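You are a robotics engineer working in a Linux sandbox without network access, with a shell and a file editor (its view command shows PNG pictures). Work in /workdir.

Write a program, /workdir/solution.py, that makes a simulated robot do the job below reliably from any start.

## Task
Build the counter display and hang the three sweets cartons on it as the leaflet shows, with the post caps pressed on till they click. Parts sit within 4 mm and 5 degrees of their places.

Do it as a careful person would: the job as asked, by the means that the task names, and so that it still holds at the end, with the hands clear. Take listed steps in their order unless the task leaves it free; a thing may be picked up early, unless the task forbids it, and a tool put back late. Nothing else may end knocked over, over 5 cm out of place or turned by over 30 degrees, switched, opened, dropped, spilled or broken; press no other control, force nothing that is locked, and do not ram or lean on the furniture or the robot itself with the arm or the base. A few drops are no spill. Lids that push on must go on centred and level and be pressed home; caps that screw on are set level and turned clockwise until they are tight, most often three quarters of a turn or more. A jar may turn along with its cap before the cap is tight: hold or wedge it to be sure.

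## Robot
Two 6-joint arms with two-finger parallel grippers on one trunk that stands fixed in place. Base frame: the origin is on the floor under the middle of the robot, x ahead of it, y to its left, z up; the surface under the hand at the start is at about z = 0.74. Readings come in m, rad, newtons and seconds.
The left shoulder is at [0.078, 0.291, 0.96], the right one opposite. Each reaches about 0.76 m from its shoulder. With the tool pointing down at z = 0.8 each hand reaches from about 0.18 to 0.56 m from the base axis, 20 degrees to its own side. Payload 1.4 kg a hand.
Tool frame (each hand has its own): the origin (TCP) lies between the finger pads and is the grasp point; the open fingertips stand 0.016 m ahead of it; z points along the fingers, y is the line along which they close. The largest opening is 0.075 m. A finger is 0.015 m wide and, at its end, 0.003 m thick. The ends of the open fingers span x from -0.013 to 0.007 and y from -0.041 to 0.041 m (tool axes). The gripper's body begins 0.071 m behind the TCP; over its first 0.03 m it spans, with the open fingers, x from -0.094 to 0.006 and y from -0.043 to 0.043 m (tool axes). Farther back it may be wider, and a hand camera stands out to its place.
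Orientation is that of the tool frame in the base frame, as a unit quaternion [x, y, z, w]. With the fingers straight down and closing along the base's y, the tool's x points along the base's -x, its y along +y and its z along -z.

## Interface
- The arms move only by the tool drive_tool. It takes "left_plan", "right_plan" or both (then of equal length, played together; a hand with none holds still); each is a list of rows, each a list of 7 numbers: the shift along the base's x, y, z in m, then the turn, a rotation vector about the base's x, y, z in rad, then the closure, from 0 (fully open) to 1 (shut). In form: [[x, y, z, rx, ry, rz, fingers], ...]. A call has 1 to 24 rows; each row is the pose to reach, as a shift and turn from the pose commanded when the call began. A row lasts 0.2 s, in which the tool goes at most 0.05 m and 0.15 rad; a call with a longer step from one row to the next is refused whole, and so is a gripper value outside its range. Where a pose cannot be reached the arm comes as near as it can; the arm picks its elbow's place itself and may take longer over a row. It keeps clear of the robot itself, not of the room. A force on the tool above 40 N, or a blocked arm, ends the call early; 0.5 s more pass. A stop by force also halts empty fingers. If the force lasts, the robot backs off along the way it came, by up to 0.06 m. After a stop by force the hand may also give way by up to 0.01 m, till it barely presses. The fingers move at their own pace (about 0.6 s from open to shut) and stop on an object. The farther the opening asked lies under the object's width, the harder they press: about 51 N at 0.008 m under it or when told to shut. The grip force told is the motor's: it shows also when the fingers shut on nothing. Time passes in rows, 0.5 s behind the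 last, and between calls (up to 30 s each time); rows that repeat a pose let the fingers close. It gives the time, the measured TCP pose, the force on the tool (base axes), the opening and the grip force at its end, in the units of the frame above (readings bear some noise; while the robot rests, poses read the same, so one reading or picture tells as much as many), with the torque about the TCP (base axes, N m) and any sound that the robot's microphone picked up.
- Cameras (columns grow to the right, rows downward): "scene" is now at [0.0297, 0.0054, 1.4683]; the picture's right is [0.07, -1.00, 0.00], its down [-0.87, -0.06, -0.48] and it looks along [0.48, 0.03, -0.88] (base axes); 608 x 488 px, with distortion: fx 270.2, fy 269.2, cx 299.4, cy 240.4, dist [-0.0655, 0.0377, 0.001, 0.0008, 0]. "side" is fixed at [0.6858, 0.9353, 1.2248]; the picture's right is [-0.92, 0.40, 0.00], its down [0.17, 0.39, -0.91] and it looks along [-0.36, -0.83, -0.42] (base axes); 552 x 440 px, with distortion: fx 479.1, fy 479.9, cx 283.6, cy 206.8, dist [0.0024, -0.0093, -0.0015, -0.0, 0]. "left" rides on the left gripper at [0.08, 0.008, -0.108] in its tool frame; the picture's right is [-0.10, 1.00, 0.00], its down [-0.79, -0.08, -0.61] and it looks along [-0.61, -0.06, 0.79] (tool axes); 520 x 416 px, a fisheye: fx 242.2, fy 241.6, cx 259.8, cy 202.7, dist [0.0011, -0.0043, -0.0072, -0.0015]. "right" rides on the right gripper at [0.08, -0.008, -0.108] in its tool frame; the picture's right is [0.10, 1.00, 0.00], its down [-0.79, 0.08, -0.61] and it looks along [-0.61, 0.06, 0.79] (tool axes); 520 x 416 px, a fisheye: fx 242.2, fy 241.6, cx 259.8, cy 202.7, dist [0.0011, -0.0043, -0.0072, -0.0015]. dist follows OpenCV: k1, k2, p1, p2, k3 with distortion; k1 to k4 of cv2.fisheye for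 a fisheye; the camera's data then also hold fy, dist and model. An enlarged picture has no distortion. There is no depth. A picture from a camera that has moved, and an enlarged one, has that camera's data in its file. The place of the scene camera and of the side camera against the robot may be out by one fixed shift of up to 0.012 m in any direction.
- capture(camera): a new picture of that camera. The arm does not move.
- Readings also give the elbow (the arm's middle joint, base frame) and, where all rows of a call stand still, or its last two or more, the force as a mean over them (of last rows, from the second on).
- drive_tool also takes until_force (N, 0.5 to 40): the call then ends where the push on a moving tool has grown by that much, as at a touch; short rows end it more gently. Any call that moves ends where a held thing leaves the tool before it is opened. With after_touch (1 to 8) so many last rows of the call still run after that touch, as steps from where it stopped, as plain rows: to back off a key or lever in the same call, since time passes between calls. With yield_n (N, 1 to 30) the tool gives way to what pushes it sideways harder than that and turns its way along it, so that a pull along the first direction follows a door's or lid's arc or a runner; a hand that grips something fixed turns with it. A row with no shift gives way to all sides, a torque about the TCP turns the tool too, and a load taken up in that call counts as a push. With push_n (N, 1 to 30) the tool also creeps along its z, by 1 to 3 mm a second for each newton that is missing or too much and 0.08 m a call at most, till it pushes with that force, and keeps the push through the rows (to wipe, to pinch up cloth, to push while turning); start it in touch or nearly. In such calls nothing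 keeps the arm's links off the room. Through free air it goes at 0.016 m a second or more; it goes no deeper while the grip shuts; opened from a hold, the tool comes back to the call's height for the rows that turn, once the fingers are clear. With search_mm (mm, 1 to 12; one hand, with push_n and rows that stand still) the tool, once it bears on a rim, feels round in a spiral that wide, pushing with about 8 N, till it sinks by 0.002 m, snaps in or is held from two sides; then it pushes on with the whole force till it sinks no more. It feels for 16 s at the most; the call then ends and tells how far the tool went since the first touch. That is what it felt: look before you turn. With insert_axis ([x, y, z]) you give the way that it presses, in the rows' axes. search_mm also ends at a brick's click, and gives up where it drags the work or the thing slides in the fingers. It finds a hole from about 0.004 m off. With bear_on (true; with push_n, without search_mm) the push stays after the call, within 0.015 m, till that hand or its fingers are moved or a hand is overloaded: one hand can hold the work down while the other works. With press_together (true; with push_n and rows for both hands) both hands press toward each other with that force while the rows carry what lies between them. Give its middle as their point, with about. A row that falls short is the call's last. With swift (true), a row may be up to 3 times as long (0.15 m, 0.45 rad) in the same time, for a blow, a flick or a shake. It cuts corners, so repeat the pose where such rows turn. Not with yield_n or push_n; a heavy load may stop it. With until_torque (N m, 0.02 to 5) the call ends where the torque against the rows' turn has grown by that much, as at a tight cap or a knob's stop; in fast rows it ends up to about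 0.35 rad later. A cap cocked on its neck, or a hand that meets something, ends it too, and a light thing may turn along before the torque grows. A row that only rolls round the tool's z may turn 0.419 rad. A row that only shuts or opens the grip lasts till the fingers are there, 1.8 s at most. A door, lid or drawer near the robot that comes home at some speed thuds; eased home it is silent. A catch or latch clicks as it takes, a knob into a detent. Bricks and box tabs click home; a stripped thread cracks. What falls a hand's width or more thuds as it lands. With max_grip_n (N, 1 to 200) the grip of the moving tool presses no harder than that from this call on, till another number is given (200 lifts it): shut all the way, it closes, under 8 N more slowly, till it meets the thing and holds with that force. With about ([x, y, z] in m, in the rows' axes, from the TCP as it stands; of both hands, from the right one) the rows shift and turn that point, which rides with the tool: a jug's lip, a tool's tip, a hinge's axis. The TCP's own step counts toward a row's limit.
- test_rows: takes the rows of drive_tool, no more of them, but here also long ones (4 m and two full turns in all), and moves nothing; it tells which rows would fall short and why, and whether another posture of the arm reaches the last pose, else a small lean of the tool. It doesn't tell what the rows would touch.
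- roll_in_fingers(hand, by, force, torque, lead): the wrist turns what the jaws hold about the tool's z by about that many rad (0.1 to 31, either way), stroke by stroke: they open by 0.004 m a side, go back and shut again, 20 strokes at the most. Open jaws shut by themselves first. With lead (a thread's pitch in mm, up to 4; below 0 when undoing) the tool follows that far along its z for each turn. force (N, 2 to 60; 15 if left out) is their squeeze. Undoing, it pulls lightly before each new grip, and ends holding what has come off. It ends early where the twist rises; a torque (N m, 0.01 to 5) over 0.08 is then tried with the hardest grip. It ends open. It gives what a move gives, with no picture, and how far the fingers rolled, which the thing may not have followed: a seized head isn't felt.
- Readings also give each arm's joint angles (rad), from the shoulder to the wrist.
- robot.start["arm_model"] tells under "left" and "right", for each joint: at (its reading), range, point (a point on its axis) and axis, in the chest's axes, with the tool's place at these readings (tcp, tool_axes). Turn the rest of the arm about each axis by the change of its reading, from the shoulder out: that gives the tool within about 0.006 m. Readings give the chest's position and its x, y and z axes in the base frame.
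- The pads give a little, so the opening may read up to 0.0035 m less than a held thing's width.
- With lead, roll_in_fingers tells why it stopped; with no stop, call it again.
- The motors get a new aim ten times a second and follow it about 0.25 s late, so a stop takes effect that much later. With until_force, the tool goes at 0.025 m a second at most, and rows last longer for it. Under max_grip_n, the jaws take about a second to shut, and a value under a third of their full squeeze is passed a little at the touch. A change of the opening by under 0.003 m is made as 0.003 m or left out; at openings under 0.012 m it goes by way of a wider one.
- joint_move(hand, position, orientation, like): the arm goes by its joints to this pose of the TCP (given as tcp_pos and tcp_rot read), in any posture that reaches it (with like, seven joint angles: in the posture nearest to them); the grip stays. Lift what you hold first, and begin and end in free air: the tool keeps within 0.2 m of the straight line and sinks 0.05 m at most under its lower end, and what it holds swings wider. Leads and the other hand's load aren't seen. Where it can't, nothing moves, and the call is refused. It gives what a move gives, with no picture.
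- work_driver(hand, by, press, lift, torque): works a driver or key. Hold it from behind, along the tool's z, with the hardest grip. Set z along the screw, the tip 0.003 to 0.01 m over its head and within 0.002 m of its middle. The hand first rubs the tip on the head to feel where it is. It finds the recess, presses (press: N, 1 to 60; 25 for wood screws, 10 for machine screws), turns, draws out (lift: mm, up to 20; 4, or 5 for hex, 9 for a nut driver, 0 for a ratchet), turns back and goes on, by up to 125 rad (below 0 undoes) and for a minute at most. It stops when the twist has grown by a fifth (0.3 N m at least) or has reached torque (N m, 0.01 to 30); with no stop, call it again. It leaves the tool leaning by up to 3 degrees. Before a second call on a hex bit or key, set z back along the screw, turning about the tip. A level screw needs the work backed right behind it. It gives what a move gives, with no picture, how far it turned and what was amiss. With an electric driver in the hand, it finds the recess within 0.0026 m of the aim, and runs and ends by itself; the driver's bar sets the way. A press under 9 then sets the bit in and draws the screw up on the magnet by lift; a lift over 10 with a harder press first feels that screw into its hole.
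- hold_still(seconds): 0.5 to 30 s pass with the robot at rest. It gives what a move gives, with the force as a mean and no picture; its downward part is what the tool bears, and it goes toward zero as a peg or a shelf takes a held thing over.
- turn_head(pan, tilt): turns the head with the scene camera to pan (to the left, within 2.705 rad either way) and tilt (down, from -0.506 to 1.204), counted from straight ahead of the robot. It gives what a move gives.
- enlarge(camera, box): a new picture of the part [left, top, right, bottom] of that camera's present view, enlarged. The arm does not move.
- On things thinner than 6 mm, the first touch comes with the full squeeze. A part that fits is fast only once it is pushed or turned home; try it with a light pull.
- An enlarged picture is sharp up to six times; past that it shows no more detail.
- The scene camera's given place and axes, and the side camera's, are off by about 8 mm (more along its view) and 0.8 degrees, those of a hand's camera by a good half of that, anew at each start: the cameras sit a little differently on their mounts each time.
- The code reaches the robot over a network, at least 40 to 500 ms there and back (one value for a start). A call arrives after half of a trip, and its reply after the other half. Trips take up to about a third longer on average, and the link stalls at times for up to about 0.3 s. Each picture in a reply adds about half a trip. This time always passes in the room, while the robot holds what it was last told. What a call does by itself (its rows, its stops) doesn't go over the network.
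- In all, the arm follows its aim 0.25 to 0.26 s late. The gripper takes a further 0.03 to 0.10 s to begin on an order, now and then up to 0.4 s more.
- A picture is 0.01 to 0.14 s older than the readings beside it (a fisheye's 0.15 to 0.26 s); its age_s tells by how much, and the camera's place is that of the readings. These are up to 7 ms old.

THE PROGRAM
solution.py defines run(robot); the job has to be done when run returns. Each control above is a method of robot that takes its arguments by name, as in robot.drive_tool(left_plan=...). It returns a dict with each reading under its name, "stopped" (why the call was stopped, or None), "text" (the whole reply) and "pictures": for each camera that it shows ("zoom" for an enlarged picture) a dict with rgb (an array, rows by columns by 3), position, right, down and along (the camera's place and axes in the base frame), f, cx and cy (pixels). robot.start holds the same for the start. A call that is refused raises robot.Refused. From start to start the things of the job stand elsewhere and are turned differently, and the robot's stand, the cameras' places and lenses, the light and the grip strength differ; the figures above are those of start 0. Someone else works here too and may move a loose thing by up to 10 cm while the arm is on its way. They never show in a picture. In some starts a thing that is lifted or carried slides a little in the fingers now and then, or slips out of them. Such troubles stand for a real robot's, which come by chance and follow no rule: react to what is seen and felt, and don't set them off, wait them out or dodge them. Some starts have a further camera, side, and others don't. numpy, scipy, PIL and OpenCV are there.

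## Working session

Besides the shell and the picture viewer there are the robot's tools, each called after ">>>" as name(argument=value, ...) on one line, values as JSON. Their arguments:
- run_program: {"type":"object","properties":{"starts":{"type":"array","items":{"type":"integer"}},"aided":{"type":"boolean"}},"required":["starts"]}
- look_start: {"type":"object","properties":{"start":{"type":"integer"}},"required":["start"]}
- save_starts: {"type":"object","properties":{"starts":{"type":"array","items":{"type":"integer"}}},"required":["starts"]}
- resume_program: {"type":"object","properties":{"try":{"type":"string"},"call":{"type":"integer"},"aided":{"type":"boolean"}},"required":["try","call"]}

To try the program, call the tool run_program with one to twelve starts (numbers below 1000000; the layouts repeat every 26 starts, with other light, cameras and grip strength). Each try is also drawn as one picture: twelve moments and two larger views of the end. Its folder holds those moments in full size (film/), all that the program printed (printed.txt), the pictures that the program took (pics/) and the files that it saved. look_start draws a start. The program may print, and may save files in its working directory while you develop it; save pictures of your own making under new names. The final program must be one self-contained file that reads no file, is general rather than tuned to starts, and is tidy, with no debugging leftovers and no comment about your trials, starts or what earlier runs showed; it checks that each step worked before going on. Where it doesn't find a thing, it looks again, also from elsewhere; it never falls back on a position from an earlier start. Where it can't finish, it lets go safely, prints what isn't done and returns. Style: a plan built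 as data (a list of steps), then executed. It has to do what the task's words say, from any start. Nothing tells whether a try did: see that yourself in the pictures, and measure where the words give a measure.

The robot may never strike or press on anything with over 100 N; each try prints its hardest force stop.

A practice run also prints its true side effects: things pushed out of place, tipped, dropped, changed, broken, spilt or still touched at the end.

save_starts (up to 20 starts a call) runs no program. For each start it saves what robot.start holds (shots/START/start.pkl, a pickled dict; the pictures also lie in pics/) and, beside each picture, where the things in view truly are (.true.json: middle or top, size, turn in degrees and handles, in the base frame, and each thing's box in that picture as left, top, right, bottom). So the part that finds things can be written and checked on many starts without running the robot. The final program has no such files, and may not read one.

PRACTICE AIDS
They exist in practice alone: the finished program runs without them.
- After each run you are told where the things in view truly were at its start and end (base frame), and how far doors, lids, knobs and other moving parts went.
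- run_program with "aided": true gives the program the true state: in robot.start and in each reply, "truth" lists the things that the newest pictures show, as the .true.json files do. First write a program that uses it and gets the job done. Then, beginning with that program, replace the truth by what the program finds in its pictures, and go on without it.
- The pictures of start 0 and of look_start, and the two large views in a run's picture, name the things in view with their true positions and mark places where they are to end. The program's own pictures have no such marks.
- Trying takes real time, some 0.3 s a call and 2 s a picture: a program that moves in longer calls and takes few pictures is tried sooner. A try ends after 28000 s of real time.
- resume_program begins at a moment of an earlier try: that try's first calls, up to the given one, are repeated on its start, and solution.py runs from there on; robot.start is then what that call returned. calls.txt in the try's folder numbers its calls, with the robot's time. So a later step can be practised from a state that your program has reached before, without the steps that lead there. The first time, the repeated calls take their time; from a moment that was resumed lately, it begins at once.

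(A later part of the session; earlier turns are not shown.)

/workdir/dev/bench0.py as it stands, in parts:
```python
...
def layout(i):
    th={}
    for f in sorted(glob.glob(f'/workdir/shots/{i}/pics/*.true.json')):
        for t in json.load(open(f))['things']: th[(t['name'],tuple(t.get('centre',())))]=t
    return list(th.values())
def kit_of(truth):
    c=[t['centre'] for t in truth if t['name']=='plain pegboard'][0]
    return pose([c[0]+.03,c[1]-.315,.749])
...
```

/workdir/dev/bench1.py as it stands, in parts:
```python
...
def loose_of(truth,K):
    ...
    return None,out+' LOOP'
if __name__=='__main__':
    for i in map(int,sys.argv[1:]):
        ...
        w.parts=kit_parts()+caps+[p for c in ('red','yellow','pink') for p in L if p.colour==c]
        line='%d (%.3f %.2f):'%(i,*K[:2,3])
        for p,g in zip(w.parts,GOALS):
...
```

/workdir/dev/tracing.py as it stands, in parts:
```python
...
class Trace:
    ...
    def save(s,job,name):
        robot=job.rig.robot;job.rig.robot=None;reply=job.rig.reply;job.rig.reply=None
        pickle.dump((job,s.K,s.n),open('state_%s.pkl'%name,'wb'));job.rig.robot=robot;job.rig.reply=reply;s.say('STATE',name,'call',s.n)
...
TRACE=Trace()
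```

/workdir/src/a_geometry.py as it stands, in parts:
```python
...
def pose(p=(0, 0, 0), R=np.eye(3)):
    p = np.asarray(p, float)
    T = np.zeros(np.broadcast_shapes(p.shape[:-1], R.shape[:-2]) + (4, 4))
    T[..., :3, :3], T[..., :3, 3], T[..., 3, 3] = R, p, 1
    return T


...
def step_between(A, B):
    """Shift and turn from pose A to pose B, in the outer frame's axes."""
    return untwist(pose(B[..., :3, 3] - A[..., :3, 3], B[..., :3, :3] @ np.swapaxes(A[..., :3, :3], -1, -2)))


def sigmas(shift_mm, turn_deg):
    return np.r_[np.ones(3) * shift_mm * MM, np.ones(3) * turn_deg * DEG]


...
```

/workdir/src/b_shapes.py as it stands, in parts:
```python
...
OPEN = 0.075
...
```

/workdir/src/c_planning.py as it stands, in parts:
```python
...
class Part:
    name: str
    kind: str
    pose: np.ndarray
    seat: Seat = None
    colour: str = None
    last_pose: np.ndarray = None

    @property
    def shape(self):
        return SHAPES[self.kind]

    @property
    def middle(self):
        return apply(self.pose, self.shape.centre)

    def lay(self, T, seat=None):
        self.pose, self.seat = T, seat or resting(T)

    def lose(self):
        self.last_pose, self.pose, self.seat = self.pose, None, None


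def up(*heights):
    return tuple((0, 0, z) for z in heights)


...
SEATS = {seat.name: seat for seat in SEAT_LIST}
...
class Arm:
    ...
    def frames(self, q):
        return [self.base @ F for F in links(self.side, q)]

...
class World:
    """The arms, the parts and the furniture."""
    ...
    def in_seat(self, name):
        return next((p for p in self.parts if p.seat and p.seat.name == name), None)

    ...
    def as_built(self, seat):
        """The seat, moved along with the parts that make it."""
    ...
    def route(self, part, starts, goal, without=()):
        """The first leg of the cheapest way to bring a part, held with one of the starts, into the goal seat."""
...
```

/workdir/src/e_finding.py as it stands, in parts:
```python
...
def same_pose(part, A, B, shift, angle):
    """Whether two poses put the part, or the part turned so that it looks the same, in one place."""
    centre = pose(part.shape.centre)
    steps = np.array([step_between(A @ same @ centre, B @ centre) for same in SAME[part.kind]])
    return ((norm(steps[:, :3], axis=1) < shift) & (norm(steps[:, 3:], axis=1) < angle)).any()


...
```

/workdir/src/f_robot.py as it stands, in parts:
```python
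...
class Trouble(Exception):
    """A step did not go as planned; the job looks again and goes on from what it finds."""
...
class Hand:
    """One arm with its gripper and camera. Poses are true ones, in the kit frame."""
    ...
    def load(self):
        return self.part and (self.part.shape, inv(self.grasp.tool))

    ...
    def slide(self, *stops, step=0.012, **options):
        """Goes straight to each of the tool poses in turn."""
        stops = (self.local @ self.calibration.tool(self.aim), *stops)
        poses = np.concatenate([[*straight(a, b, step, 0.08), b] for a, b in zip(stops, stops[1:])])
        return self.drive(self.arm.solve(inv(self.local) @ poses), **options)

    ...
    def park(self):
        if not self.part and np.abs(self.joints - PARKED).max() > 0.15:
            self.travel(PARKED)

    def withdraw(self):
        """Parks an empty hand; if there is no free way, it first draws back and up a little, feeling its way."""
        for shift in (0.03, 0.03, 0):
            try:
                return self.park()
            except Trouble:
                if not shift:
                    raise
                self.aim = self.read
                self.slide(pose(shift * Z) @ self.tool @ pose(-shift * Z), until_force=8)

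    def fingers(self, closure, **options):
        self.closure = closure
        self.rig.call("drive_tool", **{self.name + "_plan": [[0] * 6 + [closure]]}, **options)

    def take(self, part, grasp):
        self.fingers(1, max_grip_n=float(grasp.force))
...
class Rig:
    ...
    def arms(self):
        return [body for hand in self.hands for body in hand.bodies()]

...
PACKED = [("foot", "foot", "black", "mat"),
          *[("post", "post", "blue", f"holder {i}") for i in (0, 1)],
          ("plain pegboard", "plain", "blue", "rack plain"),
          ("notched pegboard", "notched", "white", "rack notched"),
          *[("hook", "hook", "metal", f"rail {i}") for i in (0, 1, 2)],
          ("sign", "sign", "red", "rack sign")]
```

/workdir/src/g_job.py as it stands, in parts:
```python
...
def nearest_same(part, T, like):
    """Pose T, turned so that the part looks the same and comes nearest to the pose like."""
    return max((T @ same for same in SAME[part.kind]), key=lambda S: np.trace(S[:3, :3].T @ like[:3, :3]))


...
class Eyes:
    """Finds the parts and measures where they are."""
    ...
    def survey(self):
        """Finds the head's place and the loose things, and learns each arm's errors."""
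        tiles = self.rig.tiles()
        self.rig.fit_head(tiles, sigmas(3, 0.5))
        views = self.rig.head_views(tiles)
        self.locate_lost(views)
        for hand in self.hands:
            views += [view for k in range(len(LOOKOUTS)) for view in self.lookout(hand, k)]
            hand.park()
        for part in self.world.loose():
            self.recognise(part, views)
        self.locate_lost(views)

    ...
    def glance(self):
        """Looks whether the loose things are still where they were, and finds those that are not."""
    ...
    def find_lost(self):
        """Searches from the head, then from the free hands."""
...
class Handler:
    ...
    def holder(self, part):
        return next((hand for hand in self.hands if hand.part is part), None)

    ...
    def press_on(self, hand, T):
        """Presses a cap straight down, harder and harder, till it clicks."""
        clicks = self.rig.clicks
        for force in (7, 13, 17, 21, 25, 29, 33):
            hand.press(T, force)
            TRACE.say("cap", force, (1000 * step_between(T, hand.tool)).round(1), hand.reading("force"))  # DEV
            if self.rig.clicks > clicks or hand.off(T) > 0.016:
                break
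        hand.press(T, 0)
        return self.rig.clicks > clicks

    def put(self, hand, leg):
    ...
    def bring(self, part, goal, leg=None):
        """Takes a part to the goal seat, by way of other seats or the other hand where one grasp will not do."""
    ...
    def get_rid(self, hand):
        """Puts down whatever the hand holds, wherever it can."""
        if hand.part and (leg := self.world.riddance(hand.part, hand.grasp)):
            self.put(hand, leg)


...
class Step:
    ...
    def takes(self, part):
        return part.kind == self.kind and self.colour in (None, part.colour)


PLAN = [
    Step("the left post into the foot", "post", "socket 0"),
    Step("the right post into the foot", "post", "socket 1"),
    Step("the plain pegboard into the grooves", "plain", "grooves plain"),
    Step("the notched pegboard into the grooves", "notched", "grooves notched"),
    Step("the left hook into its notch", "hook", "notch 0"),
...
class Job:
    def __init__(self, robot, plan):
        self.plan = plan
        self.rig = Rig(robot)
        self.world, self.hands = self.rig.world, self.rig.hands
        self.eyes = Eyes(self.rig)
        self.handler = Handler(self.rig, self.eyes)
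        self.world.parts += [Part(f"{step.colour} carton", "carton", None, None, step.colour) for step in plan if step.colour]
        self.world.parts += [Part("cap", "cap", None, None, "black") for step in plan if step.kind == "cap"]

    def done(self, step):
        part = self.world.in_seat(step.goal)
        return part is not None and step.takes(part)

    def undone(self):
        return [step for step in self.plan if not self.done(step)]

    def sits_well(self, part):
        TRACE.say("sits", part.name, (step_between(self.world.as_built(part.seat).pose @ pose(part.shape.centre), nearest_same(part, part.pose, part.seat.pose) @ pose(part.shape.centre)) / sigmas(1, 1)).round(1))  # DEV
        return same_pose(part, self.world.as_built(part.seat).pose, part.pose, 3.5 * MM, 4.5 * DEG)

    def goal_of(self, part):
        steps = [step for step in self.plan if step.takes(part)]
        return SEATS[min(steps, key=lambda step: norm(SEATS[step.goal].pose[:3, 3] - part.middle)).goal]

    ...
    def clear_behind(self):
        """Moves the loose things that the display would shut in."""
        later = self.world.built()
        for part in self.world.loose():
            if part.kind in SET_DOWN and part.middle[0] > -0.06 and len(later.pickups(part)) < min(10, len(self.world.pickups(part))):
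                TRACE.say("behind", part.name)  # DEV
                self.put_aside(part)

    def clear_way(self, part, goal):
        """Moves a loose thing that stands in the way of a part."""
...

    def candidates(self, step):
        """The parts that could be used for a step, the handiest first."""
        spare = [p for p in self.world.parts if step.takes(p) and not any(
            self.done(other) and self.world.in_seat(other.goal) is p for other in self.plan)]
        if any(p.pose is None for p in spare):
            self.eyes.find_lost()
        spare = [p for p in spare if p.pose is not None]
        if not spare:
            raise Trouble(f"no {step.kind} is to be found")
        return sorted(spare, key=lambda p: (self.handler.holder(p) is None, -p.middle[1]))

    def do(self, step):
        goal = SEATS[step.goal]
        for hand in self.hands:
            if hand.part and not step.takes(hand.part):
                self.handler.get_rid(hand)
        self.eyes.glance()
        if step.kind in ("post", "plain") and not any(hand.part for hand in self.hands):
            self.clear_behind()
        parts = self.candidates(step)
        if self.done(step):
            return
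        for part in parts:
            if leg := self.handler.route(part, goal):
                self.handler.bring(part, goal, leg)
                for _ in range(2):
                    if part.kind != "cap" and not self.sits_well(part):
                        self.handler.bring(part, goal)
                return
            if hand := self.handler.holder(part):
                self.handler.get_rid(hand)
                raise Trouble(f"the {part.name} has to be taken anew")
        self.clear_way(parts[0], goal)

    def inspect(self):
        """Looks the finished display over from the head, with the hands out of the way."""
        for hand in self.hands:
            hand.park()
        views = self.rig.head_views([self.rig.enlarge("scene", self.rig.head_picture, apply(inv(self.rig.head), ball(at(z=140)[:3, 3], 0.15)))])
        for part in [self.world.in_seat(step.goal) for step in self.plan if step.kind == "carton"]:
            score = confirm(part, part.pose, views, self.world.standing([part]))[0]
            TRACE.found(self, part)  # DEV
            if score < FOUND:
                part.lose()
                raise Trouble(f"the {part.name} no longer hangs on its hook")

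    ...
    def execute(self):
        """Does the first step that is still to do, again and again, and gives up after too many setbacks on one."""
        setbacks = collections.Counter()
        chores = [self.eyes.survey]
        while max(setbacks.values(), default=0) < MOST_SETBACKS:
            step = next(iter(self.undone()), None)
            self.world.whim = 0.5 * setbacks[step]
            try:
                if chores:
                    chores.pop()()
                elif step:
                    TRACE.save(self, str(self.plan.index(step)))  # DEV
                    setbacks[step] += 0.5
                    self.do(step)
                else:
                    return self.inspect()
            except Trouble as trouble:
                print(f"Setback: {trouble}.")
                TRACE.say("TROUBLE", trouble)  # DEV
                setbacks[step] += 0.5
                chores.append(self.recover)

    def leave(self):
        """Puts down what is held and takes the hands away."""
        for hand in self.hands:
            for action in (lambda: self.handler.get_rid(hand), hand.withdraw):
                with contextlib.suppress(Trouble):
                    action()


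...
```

```bash
cd /workdir; python3 - <<'E'
p='src/g_job.py';s=open(p).read()
a=s.index("    def done(self");b=s.index("    def goal_of(")
s=s[:a]+'''    def undone(self):
        return [step for step in self.plan if step not in self.finished or not self.world.in_seat(step.goal)]

    def sits_well(self, part):
        TRACE.say("sits", part.name, (step_between(self.world.as_built(part.seat).pose @ pose(part.shape.centre), nearest_same(part, part.pose, part.seat.pose) @ pose(part.shape.centre)) / sigmas(1, 1)).round(1))  # DEV
        return part.clicked if part.kind == "cap" else same_pose(part, self.world.as_built(part.seat).pose, part.pose, 3.5 * MM, 4.5 * DEG)

'''+s[b:]
a=s.index("    def candidates(");b=s.index("    def inspect(")
s=s[:a]+'''    def candidates(self, step):
        """The parts that could be used for a step, the handiest first."""
        used = [self.world.in_seat(other.goal) for other in self.finished if other is not step]
        spare = [p for p in self.world.parts if step.takes(p) and p not in used]
        if any(p.pose is None for p in spare):
            self.eyes.find_lost()
        spare = [p for p in spare if p.pose is not None]
        if not spare:
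            raise Trouble(f"no {step.kind} is to be found")
        return sorted(spare, key=lambda p: (p is not self.world.in_seat(step.goal), self.handler.holder(p) is None, -p.middle[1]))

    def do(self, step):
        """Works on a step: it is finished only once the part has been seen to sit well."""
        goal, part = SEATS[step.goal], self.world.in_seat(step.goal)
        self.finished.discard(step)
        if part and step.takes(part):
            self.checks[step] += 1
            if self.sits_well(part) or self.checks[step] > 2 and part.kind != "cap":
                return self.finished.add(step)
        for hand in self.hands:
            if hand.part and not step.takes(hand.part):
                self.handler.get_rid(hand)
        self.eyes.glance()
        if step.kind in ("post", "plain") and not any(hand.part for hand in self.hands):
            self.clear_behind()
        parts = self.candidates(step)
        if self.world.in_seat(step.goal) is not part:
            return
        for part in parts:
            if leg := self.handler.route(part, goal):
                return self.handler.bring(part, goal, leg)
            if hand := self.handler.holder(part):
                return self.handler.get_rid(hand)
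        self.clear_way(parts[0], goal)

'''+s[b:]
s=s.replace('''        self.plan = plan
''','''        self.plan, self.finished, self.checks = plan, set(), collections.Counter()
''')
s=s.replace('''        hand.press(T, 0)
        return self.rig.clicks > clicks
''','''        hand.part.clicked = self.rig.clicks > clicks
        hand.press(T, 0)
        return hand.part.clicked
''')
s=s.replace('''                    TRACE.save(self, str(self.plan.index(step)))  # DEV''','''                    setbacks[step] or TRACE.save(self, str(self.plan.index(step)))  # DEV''')
open(p,'w').write(s)
p='src/c_planning.py';s=open(p).read()
s=s.replace("    last_pose: np.ndarray = None\n","    clicked: bool = False\n").replace("self.last_pose, self.pose, self.seat = self.pose, None, None","self.pose = self.seat = None")
open(p,'w').write(s)
p='src/f_robot.py';s=open(p).read()
a=s.index("    def withdraw(");b=s.index("    def fingers(")
s=s[:a]+'''    def withdraw(self):
        """Parks an empty hand. If it has just lost a part or finds no free way, it first feels its way back and up."""
        if not self.part and self.closure == 1:
            self.feel_away()
            self.fingers(0.7)
        try:
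            self.park()
        except Trouble:
            self.feel_away()
            self.park()

    def feel_away(self):
        self.aim = self.read
        self.slide(at(z=15) @ self.tool @ at(z=-35), until_force=8)

'''+s[b:]
open(p,'w').write(s)
E
cat > dev/main_resume.py <<'E'
import sys; sys.path[:0]=['/workdir/src','/workdir/dev']
from g_job import *
def run(robot):
    path,last=open('/workdir/dev/resume.txt').read().split()
    job=TRACE.load(robot,'/workdir/runs/'+path);Eyes.survey=lambda self:None
    job.plan=PLAN[:int(last)];job.execute();job.leave()
E
head -22 dev/bench0.py; cat > dev/bench2.py <<'E'
# whole job logic with a perfect fake robot
from bench1 import loose_of,layout,kit_of
import sys,time
from g_job import *
import g_job,f_robot,tracing
log=[]
class Quiet:
    def __getattr__(s,k): return lambda *a,**kw:None
    def say(s,*a):
        if a[0] in('behind','blocker','TROUBLE'): log.append('<%s>'%' '.join(map(str,a)))
    def leg(s,h,part,leg):
        if leg is not None and h.holder(part) and (not leg.final or leg.cost>4): log.append('%s:%s>%s(%.0f)'%(part.name.split()[0],HANDS[leg.grasp.hand][0],leg.seat.name,leg.cost))
g_job.TRACE=f_robot.TRACE=Quiet()
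class FCal:
    def __init__(s,arm): s.arm=arm
    def true_joints(s,r): return r
    def read_joints(s,r): return r
    def tool(s,r): return s.arm.frames(r)[-1]
class FHand(Hand):
    read=None
    def __init__(s,rig,i):
        s.rig,s.index,s.name,s.arm=rig,i,HANDS[i],rig.world.arms[i];s.calibration=FCal(s.arm);s.local=np.eye(4);s.read=s.aim=PARKED;s.closure=0;s.part=s.grasp=None;s.w=None
    def reading(s,w): return s.w if s.closure==1 else (1-s.closure)*OPEN
    def drive(s,postures,**o):
        s.read=s.aim=postures[-1];s.rig.rows+=len(postures)+2.5*(1+len(postures)//24)
        if s.part: s.part.pose=s.tool@inv(s.grasp.tool)
    def press(s,T,f): s.rig.clicks+=1
    def fingers(s,c,**o): s.closure=c
    def take(s,part,g): s.w=float(g.width);return Hand.take(s,part,g)
class FRig:
    def __init__(s,K):
        s.world=World(K);s.world.parts=[Part(n,k,SEATS[t].pose,SEATS[t],c) for n,k,c,t in PACKED];s.hands=[FHand(s,0),FHand(s,1)];s.clicks=0;s.rows=0
    def look(s,h,doubts=(),spots=(),unsure=()): s.rows+=8;return {p:1 for p in doubts},[]
g_job.Rig=FRig
for m in ('survey','glance','recognise'): setattr(Eyes,m,lambda *a:None)
Job.inspect=lambda s:[h.park() for h in s.hands]
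def make(i):
    tr=layout(i);K=kit_of(tr);job=Job(K,PLAN);w=job.world;w.parts=w.parts[:9]+loose_of(tr,K)
    for p in w.parts[9:]: p.name=p.name.replace('post ','')
    return job
if __name__=='__main__':
    for i in map(int,sys.argv[1:]):
        log.clear();t=time.time();job=make(i);job.execute();K=job.world.kit
        print(i,'(%.3f %.2f)'%tuple(K[:2,3]),'%.0fs rows %.0fs'%(time.time()-t,job.rig.rows*.2),*log,'UNDONE %s'%job.undone()[0].goal if job.undone() else '',flush=True)
E
cd dev; (python3 bench2.py 0 2 4 6 8 10 12 14 16 18 20 22 24 > /tmp/b0.txt 2>&1 &) ; timeout 570 python3 bench2.py 1 3 5 7 9 11 13 15 17 19 21 23 25 >/tmp/b1.txt 2>&1; cat /tmp/b0.txt /tmp/b1.txt | cut -c1-420
```

```text
import sys,json,glob,time;sys.path[:0]=['/workdir/src']
from c_planning import *
def layout(i):
    th={}
    for f in sorted(glob.glob(f'/workdir/shots/{i}/pics/*.true.json')):
        for t in json.load(open(f))['things']: th[(t['name'],tuple(t.get('centre',())))]=t
    return list(th.values())
def kit_of(truth):
    c=[t['centre'] for t in truth if t['name']=='plain pegboard'][0]
    return pose([c[0]+.03,c[1]-.315,.749])
def describe(g,T):
    R=(T@g.tool)[:3,:3];p=g.tool[:3,3]*1000
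    return '%s p(%d,%d,%d) z(%.1f,%.1f,%.1f) w%d c%.1f'%(HANDS[g.hand][0],*p,*R[:,2],g.width*1000,g.cost)
if __name__=='__main__':
    G={k:all_grasps(k) for k in SHAPES}
    for fx,fy in ((.365,.13),(.415,-.07),(.465,.03),(.515,-.02),(.515,.13)):
        w=World(pose([fx,fy,.749]));print('=====',fx,fy)
        start=[('post','holder 0'),('post','holder 1'),('plain','rack plain'),('notched','rack notched'),('hook','rail 0'),('hook','rail 1'),('hook','rail 2'),('sign','rack sign'),('cap',None),('cap',None)]+[('carton',None)]*3
        goals=['socket 0','socket 1','grooves plain','grooves notched','notch 0','notch 1','notch 2','grooves sign','top 0','top 1','peg 0','peg 1','peg 2']
        w.parts=[Part(k,k,SEATS[s].pose if s else at(0,0,-500),SEATS.get(s)) for k,s in start]
        for p,g in zip(w.parts,goals):
            t=time.time();A=G[p.kind]
0 (0.415 0.08) 34s rows 516s <behind cap> cap:l>table(8) plain:l>air(7) hook:r>rail 1(12) hook:r>rail 0(7) cap:l>table(8) pink:r>table(6) 
Setback: there is no way to get at the yellow sweets carton.
Setback: there is no way to get at the yellow sweets carton.
Setback: there is no way to get at the yellow sweets carton.
Setback: there is no way to get at the yellow sweets carton.
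Setback: there is no way to get at the yellow sweets carton.
Setback: there is no way to get at the yellow sweets carton.
Setback: there is no way to get at the yellow sweets carton.
Setback: there is no way to get at the yellow sweets carton.
2 (0.515 0.08) 13s rows 428s plain:l>air(8) hook:r>notch 1(6) hook:r>rail 1(7) sign:l>air(7) cap:r>table(7) <TROUBLE there is no way to get at the yellow sweets carton> <TROUBLE there is no way to get at the yellow sweets carton> <TROUBLE there is no way to get at the yellow sweets carton> <TROUBLE there is no way to get at the yellow sweets carton> <TROUBLE there is no way to get at the yellow sweets carton> <TROUBL
4 (0.415 -0.07) 15s rows 468s plain:l>air(7) hook:r>notch 1(6) yellow:r>table(7) 
Traceback (most recent call last):
  File "/workdir/dev/bench2.py", line 43, in <module>
    log.clear();t=time.time();job=make(i);job.execute();K=job.world.kit
                                          ~~~~~~~~~~~^^
  File "/workdir/src/g_job.py", line 456, in execute
    self.do(step)
    ~~~~~~~^^^^^^
  File "/workdir/src/g_job.py", line 419, in do
    return self.handler.bring(part, goal, leg)
           ~~~~~~~~~~~~~~~~~~^^^^^^^^^^^^^^^^^
  File "/workdir/src/g_job.py", line 287, in bring
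    self.pick(self.hands[leg.grasp.hand], part, leg.grasp)
    ~~~~~~~~~^^^^^^^^^^^^^^^^^^^^^^^^^^^^^^^^^^^^^^^^^^^^^
  File "/workdir/src/g_job.py", line 178, in pick
    hand.travel_to(part.pose @ grasp.tool @ pose(back), opening(grasp.width))
    ~~~~~~~~~~~~~~^^^^^^^^^^^^^^^^^^^^^^^^^^^^^^^^^^^^^^^^^^^^^^^^^^^^^^^^^^^
  File "/workdir/src/f_robot.py", line 124, in travel_to
    self.travel(self.arm.solve(T), width)
    ~~~~~~~~~~~^^^^^^^^^^^^^^^^^^^^^^^^^^
  File "/workdir/src/f_robot.py", line 106, in travel
    path = self.rig.world.path(self.index, self.joints, q, widest, planes, self.load)
  File "/workdir/src/c_planning.py", line 529, in path
    if (a, b) not in checked and not (clear := free(between)).all():
                                               ~~~~^^^^^^^^^
  File "/workdir/src/c_planning.py", line 493, in free
    return arm.gap(q, width, planes, load) >= np.minimum(allowed, 0.018)
           ~~~~~~~^^^^^^^^^^^^^^^^^^^^^^^^
  File "/workdir/src/c_planning.py", line 214, in gap
    return np.min([gap(shape, T, with_shoulder if k > 1 else planes) for k, (shape, T) in enumerate(bodies)], axis=0)
                   ~~~^^^^^^^^^^^^^^^^^^^^^^^^^^^^^^^^^^^^^^^^^^^^^^
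  File "/workdir/src/b_shapes.py", line 115, in gap
    g, k = np.nonzero((shape.middles @ local.transpose(1, 2, 0)).max(0) < FAR / 2 + shape.spreads[:, None] + shape.pad)
                       ~~~~~~~~~~~~~~^~~~~~~~~~~~~~~~~~~~~~~~~~
numpy._core._exceptions._ArrayMemoryError: Unable to allocate 4.57 GiB for an array with shape (12, 43, 2378527) and data type float32
1 (0.465 0.08) 8s rows 403s plain:l>air(7) sign:l>air(8) cap:r>top 1(4) 
Setback: there is no way to get at the cap.
Setback: there is no way to get at the cap.
Setback: there is no way to get at the cap.
Setback: there is no way to get at the cap.
Setback: there is no way to get at the cap.
Setback: there is no way to get at the cap.
Setback: there is no way to get at the cap.
Setback: there is no way to get at the cap.
3 (0.515 0.08) 6s rows 327s plain:l>air(7) hook:r>rail 1(6) sign:l>air(8) <TROUBLE there is no way to get at the cap> <TROUBLE there is no way to get at the cap> <TROUBLE there is no way to get at the cap> <TROUBLE there is no way to get at the cap> <TROUBLE there is no way to get at the cap> <TROUBLE there is no way to get at the cap> <TROUBLE there is no way to get at the cap> <TROUBLE there is no way to get at thebash:  3570 Killed                     timeout 570 python3 bench2.py 1 3 5 7 9 11 13 15 17 19 21 23 25 > /tmp/b1.txt 2>&1
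```

```bash
cd /workdir; wc -l src/*.py dev/*.py
```

```text
   143 src/a_geometry.py
   222 src/b_shapes.py
   547 src/c_planning.py
   220 src/d_vision.py
   229 src/e_finding.py
   292 src/f_robot.py
   481 src/g_job.py
    34 dev/bench0.py
    45 dev/bench1.py
    44 dev/bench2.py
    36 dev/cal.py
    20 dev/draw.py
    36 dev/ex.py
    36 dev/f0.py
    35 dev/f1.py
    14 dev/f2.py
    23 dev/f3.py
    16 dev/f4.py
    22 dev/j0.py
    13 dev/j1.py
    16 dev/k0.py
    14 dev/k1.py
    58 dev/kin.py
     2 dev/main_dev.py
     6 dev/main_resume.py
    29 dev/mdl.py
    13 dev/p0.py
     5 dev/p1.py
     5 dev/p2.py
    12 dev/p3.py
    46 dev/rb.py
    11 dev/show.py
    14 dev/t0.py
    22 dev/t1.py
     8 dev/t10.py
    36 dev/t2.py
    22 dev/t3.py
    41 dev/t4.py
    17 dev/t5.py
    15 dev/t6.py
    31 dev/t7.py
    12 dev/t8.py
    12 dev/t9.py
    59 dev/tracing.py
     7 dev/v0.py
   201 dev/vis.py
  3222 total
```

```bash
cd /workdir; cat src/a_geometry.py src/b_shapes.py
```

```text
"""Builds the counter display of the leaflet and hangs the three sweets cartons on it.

All planning is done in the kit frame: origin under the middle of the stand's foot, on the mat,
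x away from the robot, z up. Parts are measured in mm and kept in m.
"""
import collections
import contextlib
import copy
import functools
import itertools
from dataclasses import dataclass, field, replace

import cv2
import numpy as np
from scipy.linalg import block_diag
from scipy.sparse.csgraph import dijkstra
from scipy.spatial import ConvexHull
from scipy.spatial.transform import Rotation

# ---------------------------------------------------------------- geometry

X, Y, Z = np.eye(3)
MM = 0.001
DEG = np.pi / 180
HANDS = ("left", "right")
norm = np.linalg.norm


def unit(v):
    return np.asarray(v, float) / norm(v, axis=-1, keepdims=True)


def rot(axis, angle):
    """Turn about a unit axis; an array of angles gives an array of matrices."""
    K = np.array([[0, -axis[2], axis[1]], [axis[2], 0, -axis[0]], [-axis[1], axis[0], 0]], float)
    a = np.asarray(angle, float)[..., None, None]
    return np.eye(3) + np.sin(a) * K + (1 - np.cos(a)) * (K @ K)


def pose(p=(0, 0, 0), R=np.eye(3)):
    p = np.asarray(p, float)
    T = np.zeros(np.broadcast_shapes(p.shape[:-1], R.shape[:-2]) + (4, 4))
    T[..., :3, :3], T[..., :3, 3], T[..., 3, 3] = R, p, 1
    return T


def at(x=0, y=0, z=0, R=np.eye(3)):
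    return pose(np.array([x, y, z]) * MM, R)


def turn(axis, degrees):
    return pose(R=rot(axis, np.asarray(degrees) * DEG))


def inv(T):
    R = np.swapaxes(T[..., :3, :3], -1, -2)
    return pose(-(R @ T[..., :3, 3:])[..., 0], R)


def apply(T, P):
    P = np.asarray(P, float)
    shift = T[..., :3, 3] if P.ndim == 1 else T[..., None, :3, 3]
    return P @ np.swapaxes(T[..., :3, :3], -1, -2) + shift


def twist(d):
    return pose(d[..., :3], Rotation.from_rotvec(d[..., 3:]).as_matrix())


def untwist(T):
    return np.concatenate([T[..., :3, 3], Rotation.from_matrix(T[..., :3, :3]).as_rotvec()], -1)


def step_between(A, B):
    """Shift and turn from pose A to pose B, in the outer frame's axes."""
    return untwist(pose(B[..., :3, 3] - A[..., :3, 3], B[..., :3, :3] @ np.swapaxes(A[..., :3, :3], -1, -2)))


def sigmas(shift_mm, turn_deg):
    return np.r_[np.ones(3) * shift_mm * MM, np.ones(3) * turn_deg * DEG]


def straight(A, B, shift=0.02, angle=0.12):
    """Poses on the straight way from A to B, with B but without A."""
    d = step_between(A, B)
    n = int(max(norm(d[:3]) / shift, norm(d[3:]) / angle)) + 1
    D = twist(d * np.arange(1, n + 1)[:, None] / n)
    return pose(A[:3, 3] + D[:, :3, 3], D[:, :3, :3] @ A[:3, :3])


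# ---------------------------------------------------------------- arms

DOWN = np.diag([-1.0, 1, -1])
JOINT_LOW = np.array([-2.583, -1.5359, 0.035, -1.5359, 0.035, -2.0595])
JOINT_HIGH = np.array([3.019, 2.0595, 3.054, 1.5359, 3.1067, 2.0595])
UPPER, FOREARM, WRIST = 0.264, np.array([0.245, 0, 0.06]), 0.074
FORE_ANGLE = np.arctan2(FOREARM[2], FOREARM[0])
WRIST_TO_TCP = np.array([0.044, 0, 0.1663])
STIFFNESS = np.array([350, 350, 300, 12.5, 13.5, 13.5])     # N m per rad
PARKED = np.array([-1.1, -0.05, 1.55, 1.35, np.pi / 2, 0])


def links(side, q):
    """Frames of the six links in the shoulder's frame; the last is the tool's. side: 1 left, -1 right."""
    q = np.moveaxis(q, -1, 0)
    steps = (pose(R=rot(Z, -side * q[0])),
             pose([0.02, 0, 0], rot(Y, q[1])),
             pose([0, 0, UPPER], rot(Y, q[2] - np.pi / 2)),
             pose(FOREARM, rot(Y, q[3] - np.pi / 2)),
             pose([0, 0, -WRIST], rot(X, side * (q[4] - np.pi / 2))),
             pose(R=rot(Z, side * q[5]) @ DOWN) @ pose(WRIST_TO_TCP))
    return list(itertools.accumulate(steps, np.matmul))


def joints_for(side, T):
    """Joint angles for tool poses in the shoulder's frame. Out of reach, the elbow is left straight."""
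    R = T[..., :3, :3]
    W = T[..., :3, 3] - R @ WRIST_TO_TCP
    azimuth = np.arctan2(W[..., 1], W[..., 0])
    R = rot(Z, -azimuth) @ R
    pitch, yaw = np.arctan2(R[..., 0, 2], -R[..., 2, 2]), np.arcsin(np.clip(R[..., 1, 2], -1, 1))
    out = np.hypot(W[..., 0], W[..., 1]) - 0.02 - WRIST * np.sin(pitch)
    up = W[..., 2] + WRIST * np.cos(pitch)
    far = np.hypot(out, up)
    shoulder = np.arctan2(out, up) - np.arccos(np.clip((UPPER**2 + far**2 - FOREARM @ FOREARM) / (2 * UPPER * far), -1, 1))
    lean = FORE_ANGLE - np.arctan2(up - UPPER * np.cos(shoulder), out - UPPER * np.sin(shoulder))
    M = rot(X, -yaw) @ rot(Y, pitch) @ R @ DOWN
    return np.stack([-side * azimuth, shoulder, lean - shoulder + np.pi / 2, np.pi / 2 - pitch - lean,
                     np.pi / 2 + side * yaw, side * np.arctan2(M[..., 1, 0], M[..., 0, 0])], -1)


def gravity_load(side, q):
    """Torque of the arm's own weight about each joint."""
    F = links(side, q)
    masses = ((1, 1.2, [0, 0, 0.13]), (2, 1.0, [0.12, 0, 0.05]), (3, 0.45, [0.01, 0, -0.06]),
              (4, 0.4, [0, 0, -0.035]), (5, 0.6, [-0.04, 0, -0.085]))
    axes = (-side * Z, F[1][:3, 1], F[2][:3, 1], F[3][:3, 1], side * F[4][:3, 0], side * F[4][:3, 2])
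    load = np.zeros(6)
    for link, mass, centre in masses:
        for j in range(link + 1):
            r = apply(F[link], centre) - F[min(j, 4)][:3, 3]
            load[j] += 9.81 * mass * (r[0] * axes[j][1] - r[1] * axes[j][0])
    return load
from a_geometry import *  # DEV


# ---------------------------------------------------------------- shapes

FACES, GROUP = 12, 16
FAR = 0.04


class Shape:
    """Edges to look for, convex solids that hide and obstruct, and surface points that must stay clear."""

    def __init__(self, *pieces, spacing=10, pad=0):
        edges = [e for edges, _ in pieces for e in edges]
        self.edges = np.array([e[:2] for e in edges], float).reshape(-1, 2, 3) * MM
        self.radii = np.array([e[2] if len(e) > 2 else 0 for e in edges]) * MM
        hulls = [ConvexHull(np.array(v, float) * MM) for _, solids in pieces for v in solids]
        self.planes = np.array([self._planes(h) for h in hulls]).reshape(-1, FACES, 4)
        self.corners = np.vstack([h.points for h in hulls] or [self.edges.reshape(-1, 3)])
        self.hulls = [h.points for h in hulls]
        self.centre = (self.corners.min(0) + self.corners.max(0)) / 2
        self.radius = norm(self.corners - self.centre, axis=1).max()
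        self.pad = pad * MM
        if hulls:
            groups = np.array(self._groups(np.vstack([self._skin(h, spacing * MM) for h in hulls])))
            self.points = groups.reshape(-1, 3)
            self.groups = np.ascontiguousarray(np.insert(groups, 3, 1, axis=2).transpose(0, 2, 1), np.float32)
            self.middles = self.groups.mean(2)
            self.spreads = norm(self.groups - self.middles[..., None], axis=1).max(1)

    def bare(self):
        """The same shape with no edges to look for."""
        other = copy.copy(self)
        other.edges, other.radii = self.edges[:0], self.radii[:0]
        return other

    @staticmethod
    def _planes(hull):
        bounds = np.vstack([np.c_[np.eye(3), -hull.max_bound], np.c_[-np.eye(3), hull.min_bound]])
        planes = np.unique(hull.equations.round(6) + 0.0, axis=0)
        extra = [b for b in bounds if (planes[:, :3] @ b[:3]).max() < 0.999]
        return np.resize(np.vstack([planes, *extra]), (FACES, 4))

    @staticmethod
    def _skin(hull, spacing):
        found = []
        for a, b, c in hull.points[hull.simplices]:
            for u in np.linspace(0, 1, int(max(norm(b - a), norm(c - a)) / spacing * 2) + 2):
                found.append(np.linspace(a + u * (b - a), a + u * (c - a), int(u * norm(c - b) / spacing * 2) + 2))
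        found = np.vstack(found)
        depth = np.sort(found @ Shape._planes(hull)[:, :3].T + Shape._planes(hull)[:, 3], axis=1)
        found = found[np.argsort(-(depth > -1e-6).sum(1), kind="stable")]
        return np.vstack([hull.points, found[np.unique((found / spacing).round(), axis=0, return_index=True)[1]]])

    @staticmethod
    def _groups(points):
        if len(points) <= GROUP:
            return [np.resize(points, (GROUP, 3))]
        points = points[np.argsort(points[:, np.ptp(points, axis=0).argmax()])]
        half = GROUP * max(1, round(len(points) / GROUP / 2))
        return Shape._groups(points[:half]) + Shape._groups(points[half:])


def loop(P):
    return [(P[i - 1], P[i]) for i in range(len(P))]


def prism(A, B):
    return loop(A) + loop(B) + list(zip(A, B)), [list(A) + list(B)]


def rect(x, y, z):
    return [(x[0], y[0], z), (x[1], y[0], z), (x[1], y[1], z), (x[0], y[1], z)]


def box(x, y, z):
    return prism(rect(x, y, z[0]), rect(x, y, z[1]))


def plate(x, outline):
    return prism(*[[(face, y, z) for y, z in outline] for face in x])


def rounded(edges, radius):
    """The outlines of rods along these edges, which lie to either side as seen from the camera."""
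    return [(a, b, s * radius) for a, b in edges for s in (1, -1)]


def span(half, middle=0):
    return middle - half, middle + half


def lines(piece):
    return piece[0], []


def solid(piece):
    return [], piece[1]


def planes_of(bodies):
    """The solids of (shape, pose) pairs as planes in the outer frame."""
    return np.concatenate([np.zeros((0, FACES, 4))] + [shape.planes @ inv(T) for shape, T in bodies])


def gap(shape, T, planes):
    """For each of the poses T, how far the shape stays from the solids; at most FAR."""
    out = np.full(len(T), FAR)
    if not len(planes) or not len(T):
        return out
    planes, T = planes.astype(np.float32), T.astype(np.float32)
    centres = T @ np.append(shape.centre, 1).astype(np.float32)
    s, i = np.nonzero((np.swapaxes(planes, 0, 1) @ centres.T).max(0) < FAR + shape.radius + shape.pad)
    local = planes[s] @ T[i]
    g, k = np.nonzero((shape.middles @ local.transpose(1, 2, 0)).max(0) < FAR / 2 + shape.spreads[:, None] + shape.pad)
    distances = np.ascontiguousarray(np.swapaxes(local[k] @ shape.groups[g], 0, 1))
    np.minimum.at(out, i[k], distances.max(0).min(1) - shape.pad)
    return out


# ---------------------------------------------------------------- the robot's shape

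OPEN = 0.075


def finger(s, z, x, thick, **kw):
    return Shape(solid(prism(*[rect((x[i], 7), (0, s * thick[i]), z[i]) for i in (0, 1)])), **kw)


FINGERS = {s: [finger(s, (16, -15), (-5, -34), (3, 10), spacing=3.5),
               finger(s, (-15, -62), (-34, -100), (10, 29), spacing=9, pad=0.5)] for s in (1, -1)}
PALM = Shape(solid(box((-94, 7), span(43), (-85, -62))), solid(box((-90, -12), span(31), (-190, -85))),
             solid(box((-15, 75), span(14), (-131, -117))), solid(box((71, 105), span(23), (-140, -104))), spacing=12, pad=3)
LIMBS = [Shape(solid(box(*size)), spacing=28, pad=8) for size in (
    (span(45, 10), span(48), (-110, 40)), (span(42), span(46), (-40, 305)),
    ((-10, 250), span(38), (18, 98)), ((-35, 100), span(38), (-108, 38)))]


def hand_bodies(T, width):
    """The hand's shapes with their poses, for tool poses T and openings."""
    shift = np.asarray(width)[..., None] * Y / 2
    return [(PALM, T)] + [(shape, T @ pose(s * shift)) for s in (1, -1) for shape in FINGERS[s]]


TRUNK = Shape(solid(box((-80, 138), span(455), (795, 848))), solid(box((-65, 15), span(40), (848, 1400))),
              solid(box((-70, 70), span(70), (1400, 1520))))


# ---------------------------------------------------------------- the kit

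TABLE_Z, MAT_Z = -9, 749
POST_X, POST_Y, POST_TOP = 25, 120, 260
NOTCHES = (70, 0, -70)
HOLDERS = ((95, -230), (95, -320))
RACK_Y, RACKS = 315, {"sign": -120, "plain": -30, "notched": 60}
RAIL_Y, RAIL_TOP = (-220, -290, -360), 50
MAT_X, MAT_Y = (-210, 150), span(450)

TABLE_X, TABLE_Y = (-255, 470), (-570, 560)
MAT = Shape(box(MAT_X, MAT_Y, (TABLE_Z + 0.5, 0)), spacing=1000)
STANDS = Shape(*[box(span(21.5, x), span(23.5, y), (0, 30)) for x, y in HOLDERS],
               *[box((x + s * 4, x + s * 11.7), span(70, RACK_Y), (0, 17.5)) for x in RACKS.values() for s in (-1, 1)],
               box(span(3), span(95, RAIL_Y[1]), (0, RAIL_TOP)), spacing=1000)
FOOT = Shape(box(span(64.7), span(149.8), (2.3, 9.8)),
             *[box(span(13.8, POST_X), span(15.8, s * POST_Y), (9.8, 45)) for s in (-1, 1)], spacing=1000)
TABLE = Shape(solid(box((-250, 600), (-600, 1500), (-60, TABLE_Z))), spacing=2000)
ROOM = Shape(solid(prism(rect((165, 420), (40, 520), TABLE_Z), rect((260, 420), (40, 520), 270))),
             solid(box((170, 500), (480, 1200), (TABLE_Z, 150))), solid(box((-40, 170), (540, 1200), (TABLE_Z, 10))),
             solid(box((480, 600), span(1500), (-100, 1500))), spacing=2000)


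def slots():
    return [(loop([(x, -2.5, z - 5.5), (x, 2.5, z - 5.5), (x, 2.5, z + 5.5), (x, -2.5, z + 5.5)]), [])
            for x in (-10.1, 10.1) for z in 45 + 20 * np.arange(9)]


def notched_board():
    top = [(-114, 85)]
    for y in sorted(NOTCHES):
        top += [(y - 12.5, 85), (y - 10.5, 81), (y - 10.5, 77), (y + 10.5, 77), (y + 10.5, 81), (y + 12.5, 85)]
    top.append((114, 85))
    teeth = [solid(plate(span(3), t)) for t in ([(-114, 77)] + top[:4], top[4:10], top[10:16], top[16:] + [(114, 77)])]
    return Shape(lines(plate(span(3), [(-114, 0)] + top + [(114, 0)])), solid(box(span(3), span(114), (0, 77))), *teeth)


def carton():
    tab = [(-26, 65), (-26, 89), (-19, 96), (19, 96), (26, 89), (26, 65)]
    hole = [(-12, 71), (-12, 80), (0, 88), (12, 80), (12, 71)]
    frame = ([(-26, 65), (-26, 71), (26, 71), (26, 65)], [(-26, 88), (-26, 89), (-19, 96), (19, 96), (26, 89), (26, 88)],
             *[[(s * 26, 71), (s * 26, 88), (s * 12, 88), (s * 12, 71)] for s in (1, -1)])
    return Shape(box(span(17), span(26), (0, 50)), prism(rect(span(17), span(26), 50), rect(span(1.5), span(26), 65.5)),
                 lines(plate(span(1.5), tab)), lines(plate(span(1.5), hole)), *[solid(plate(span(1.5), f)) for f in frame])


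def hook():
    def rod(a, b):
        ring = [2 * np.array([0, np.cos(t), np.sin(t)]) for t in np.arange(4) * np.pi / 2]
        return rounded([(a, b)], 2), [[end + r for end in (a, b) for r in ring]]

    root, knee, tip = np.array([[-6.7, 0, -30], [-52.8, 0, -30], [-59.4, 0, -24.8]])
    return Shape(box((-6.7, -3.7), span(10), (-40, 0)), box(span(6.7), span(10), (0, 4)), box((3.7, 6.7), span(10), (-17, 0)),
                 rod(root, knee), rod(knee, tip), spacing=5)


def cap():
    crown = rounded(loop(rect(span(10.2), span(12.2), 13)), 2)
    mouth = loop(rect(span(10.3), span(12.3), 0))
    return Shape(box(span(12.35), span(14.35), (0, 8)), (crown + mouth, []), solid(box(span(12.5), span(14.5), (8, 13.2))),
                 solid(prism(rect(span(12.5), span(14.5), 13.2), rect(span(10.6), span(12.6), 15.2))), spacing=6)


SHAPES = {
    "foot": FOOT,
    "post": Shape(box((-10, -3.4), span(12), (0, 250)), box((3.4, 10), span(12), (0, 250)),
                  solid(box(span(4), span(5), (0, 250))), *slots()),
    "plain": Shape(box(span(3), span(114), (0, 70))),
    "notched": notched_board(),
    "sign": Shape(box(span(3), span(114), (0, 50))),
    "hook": hook(),
    "cap": cap(),
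    "carton": carton(),
}
```

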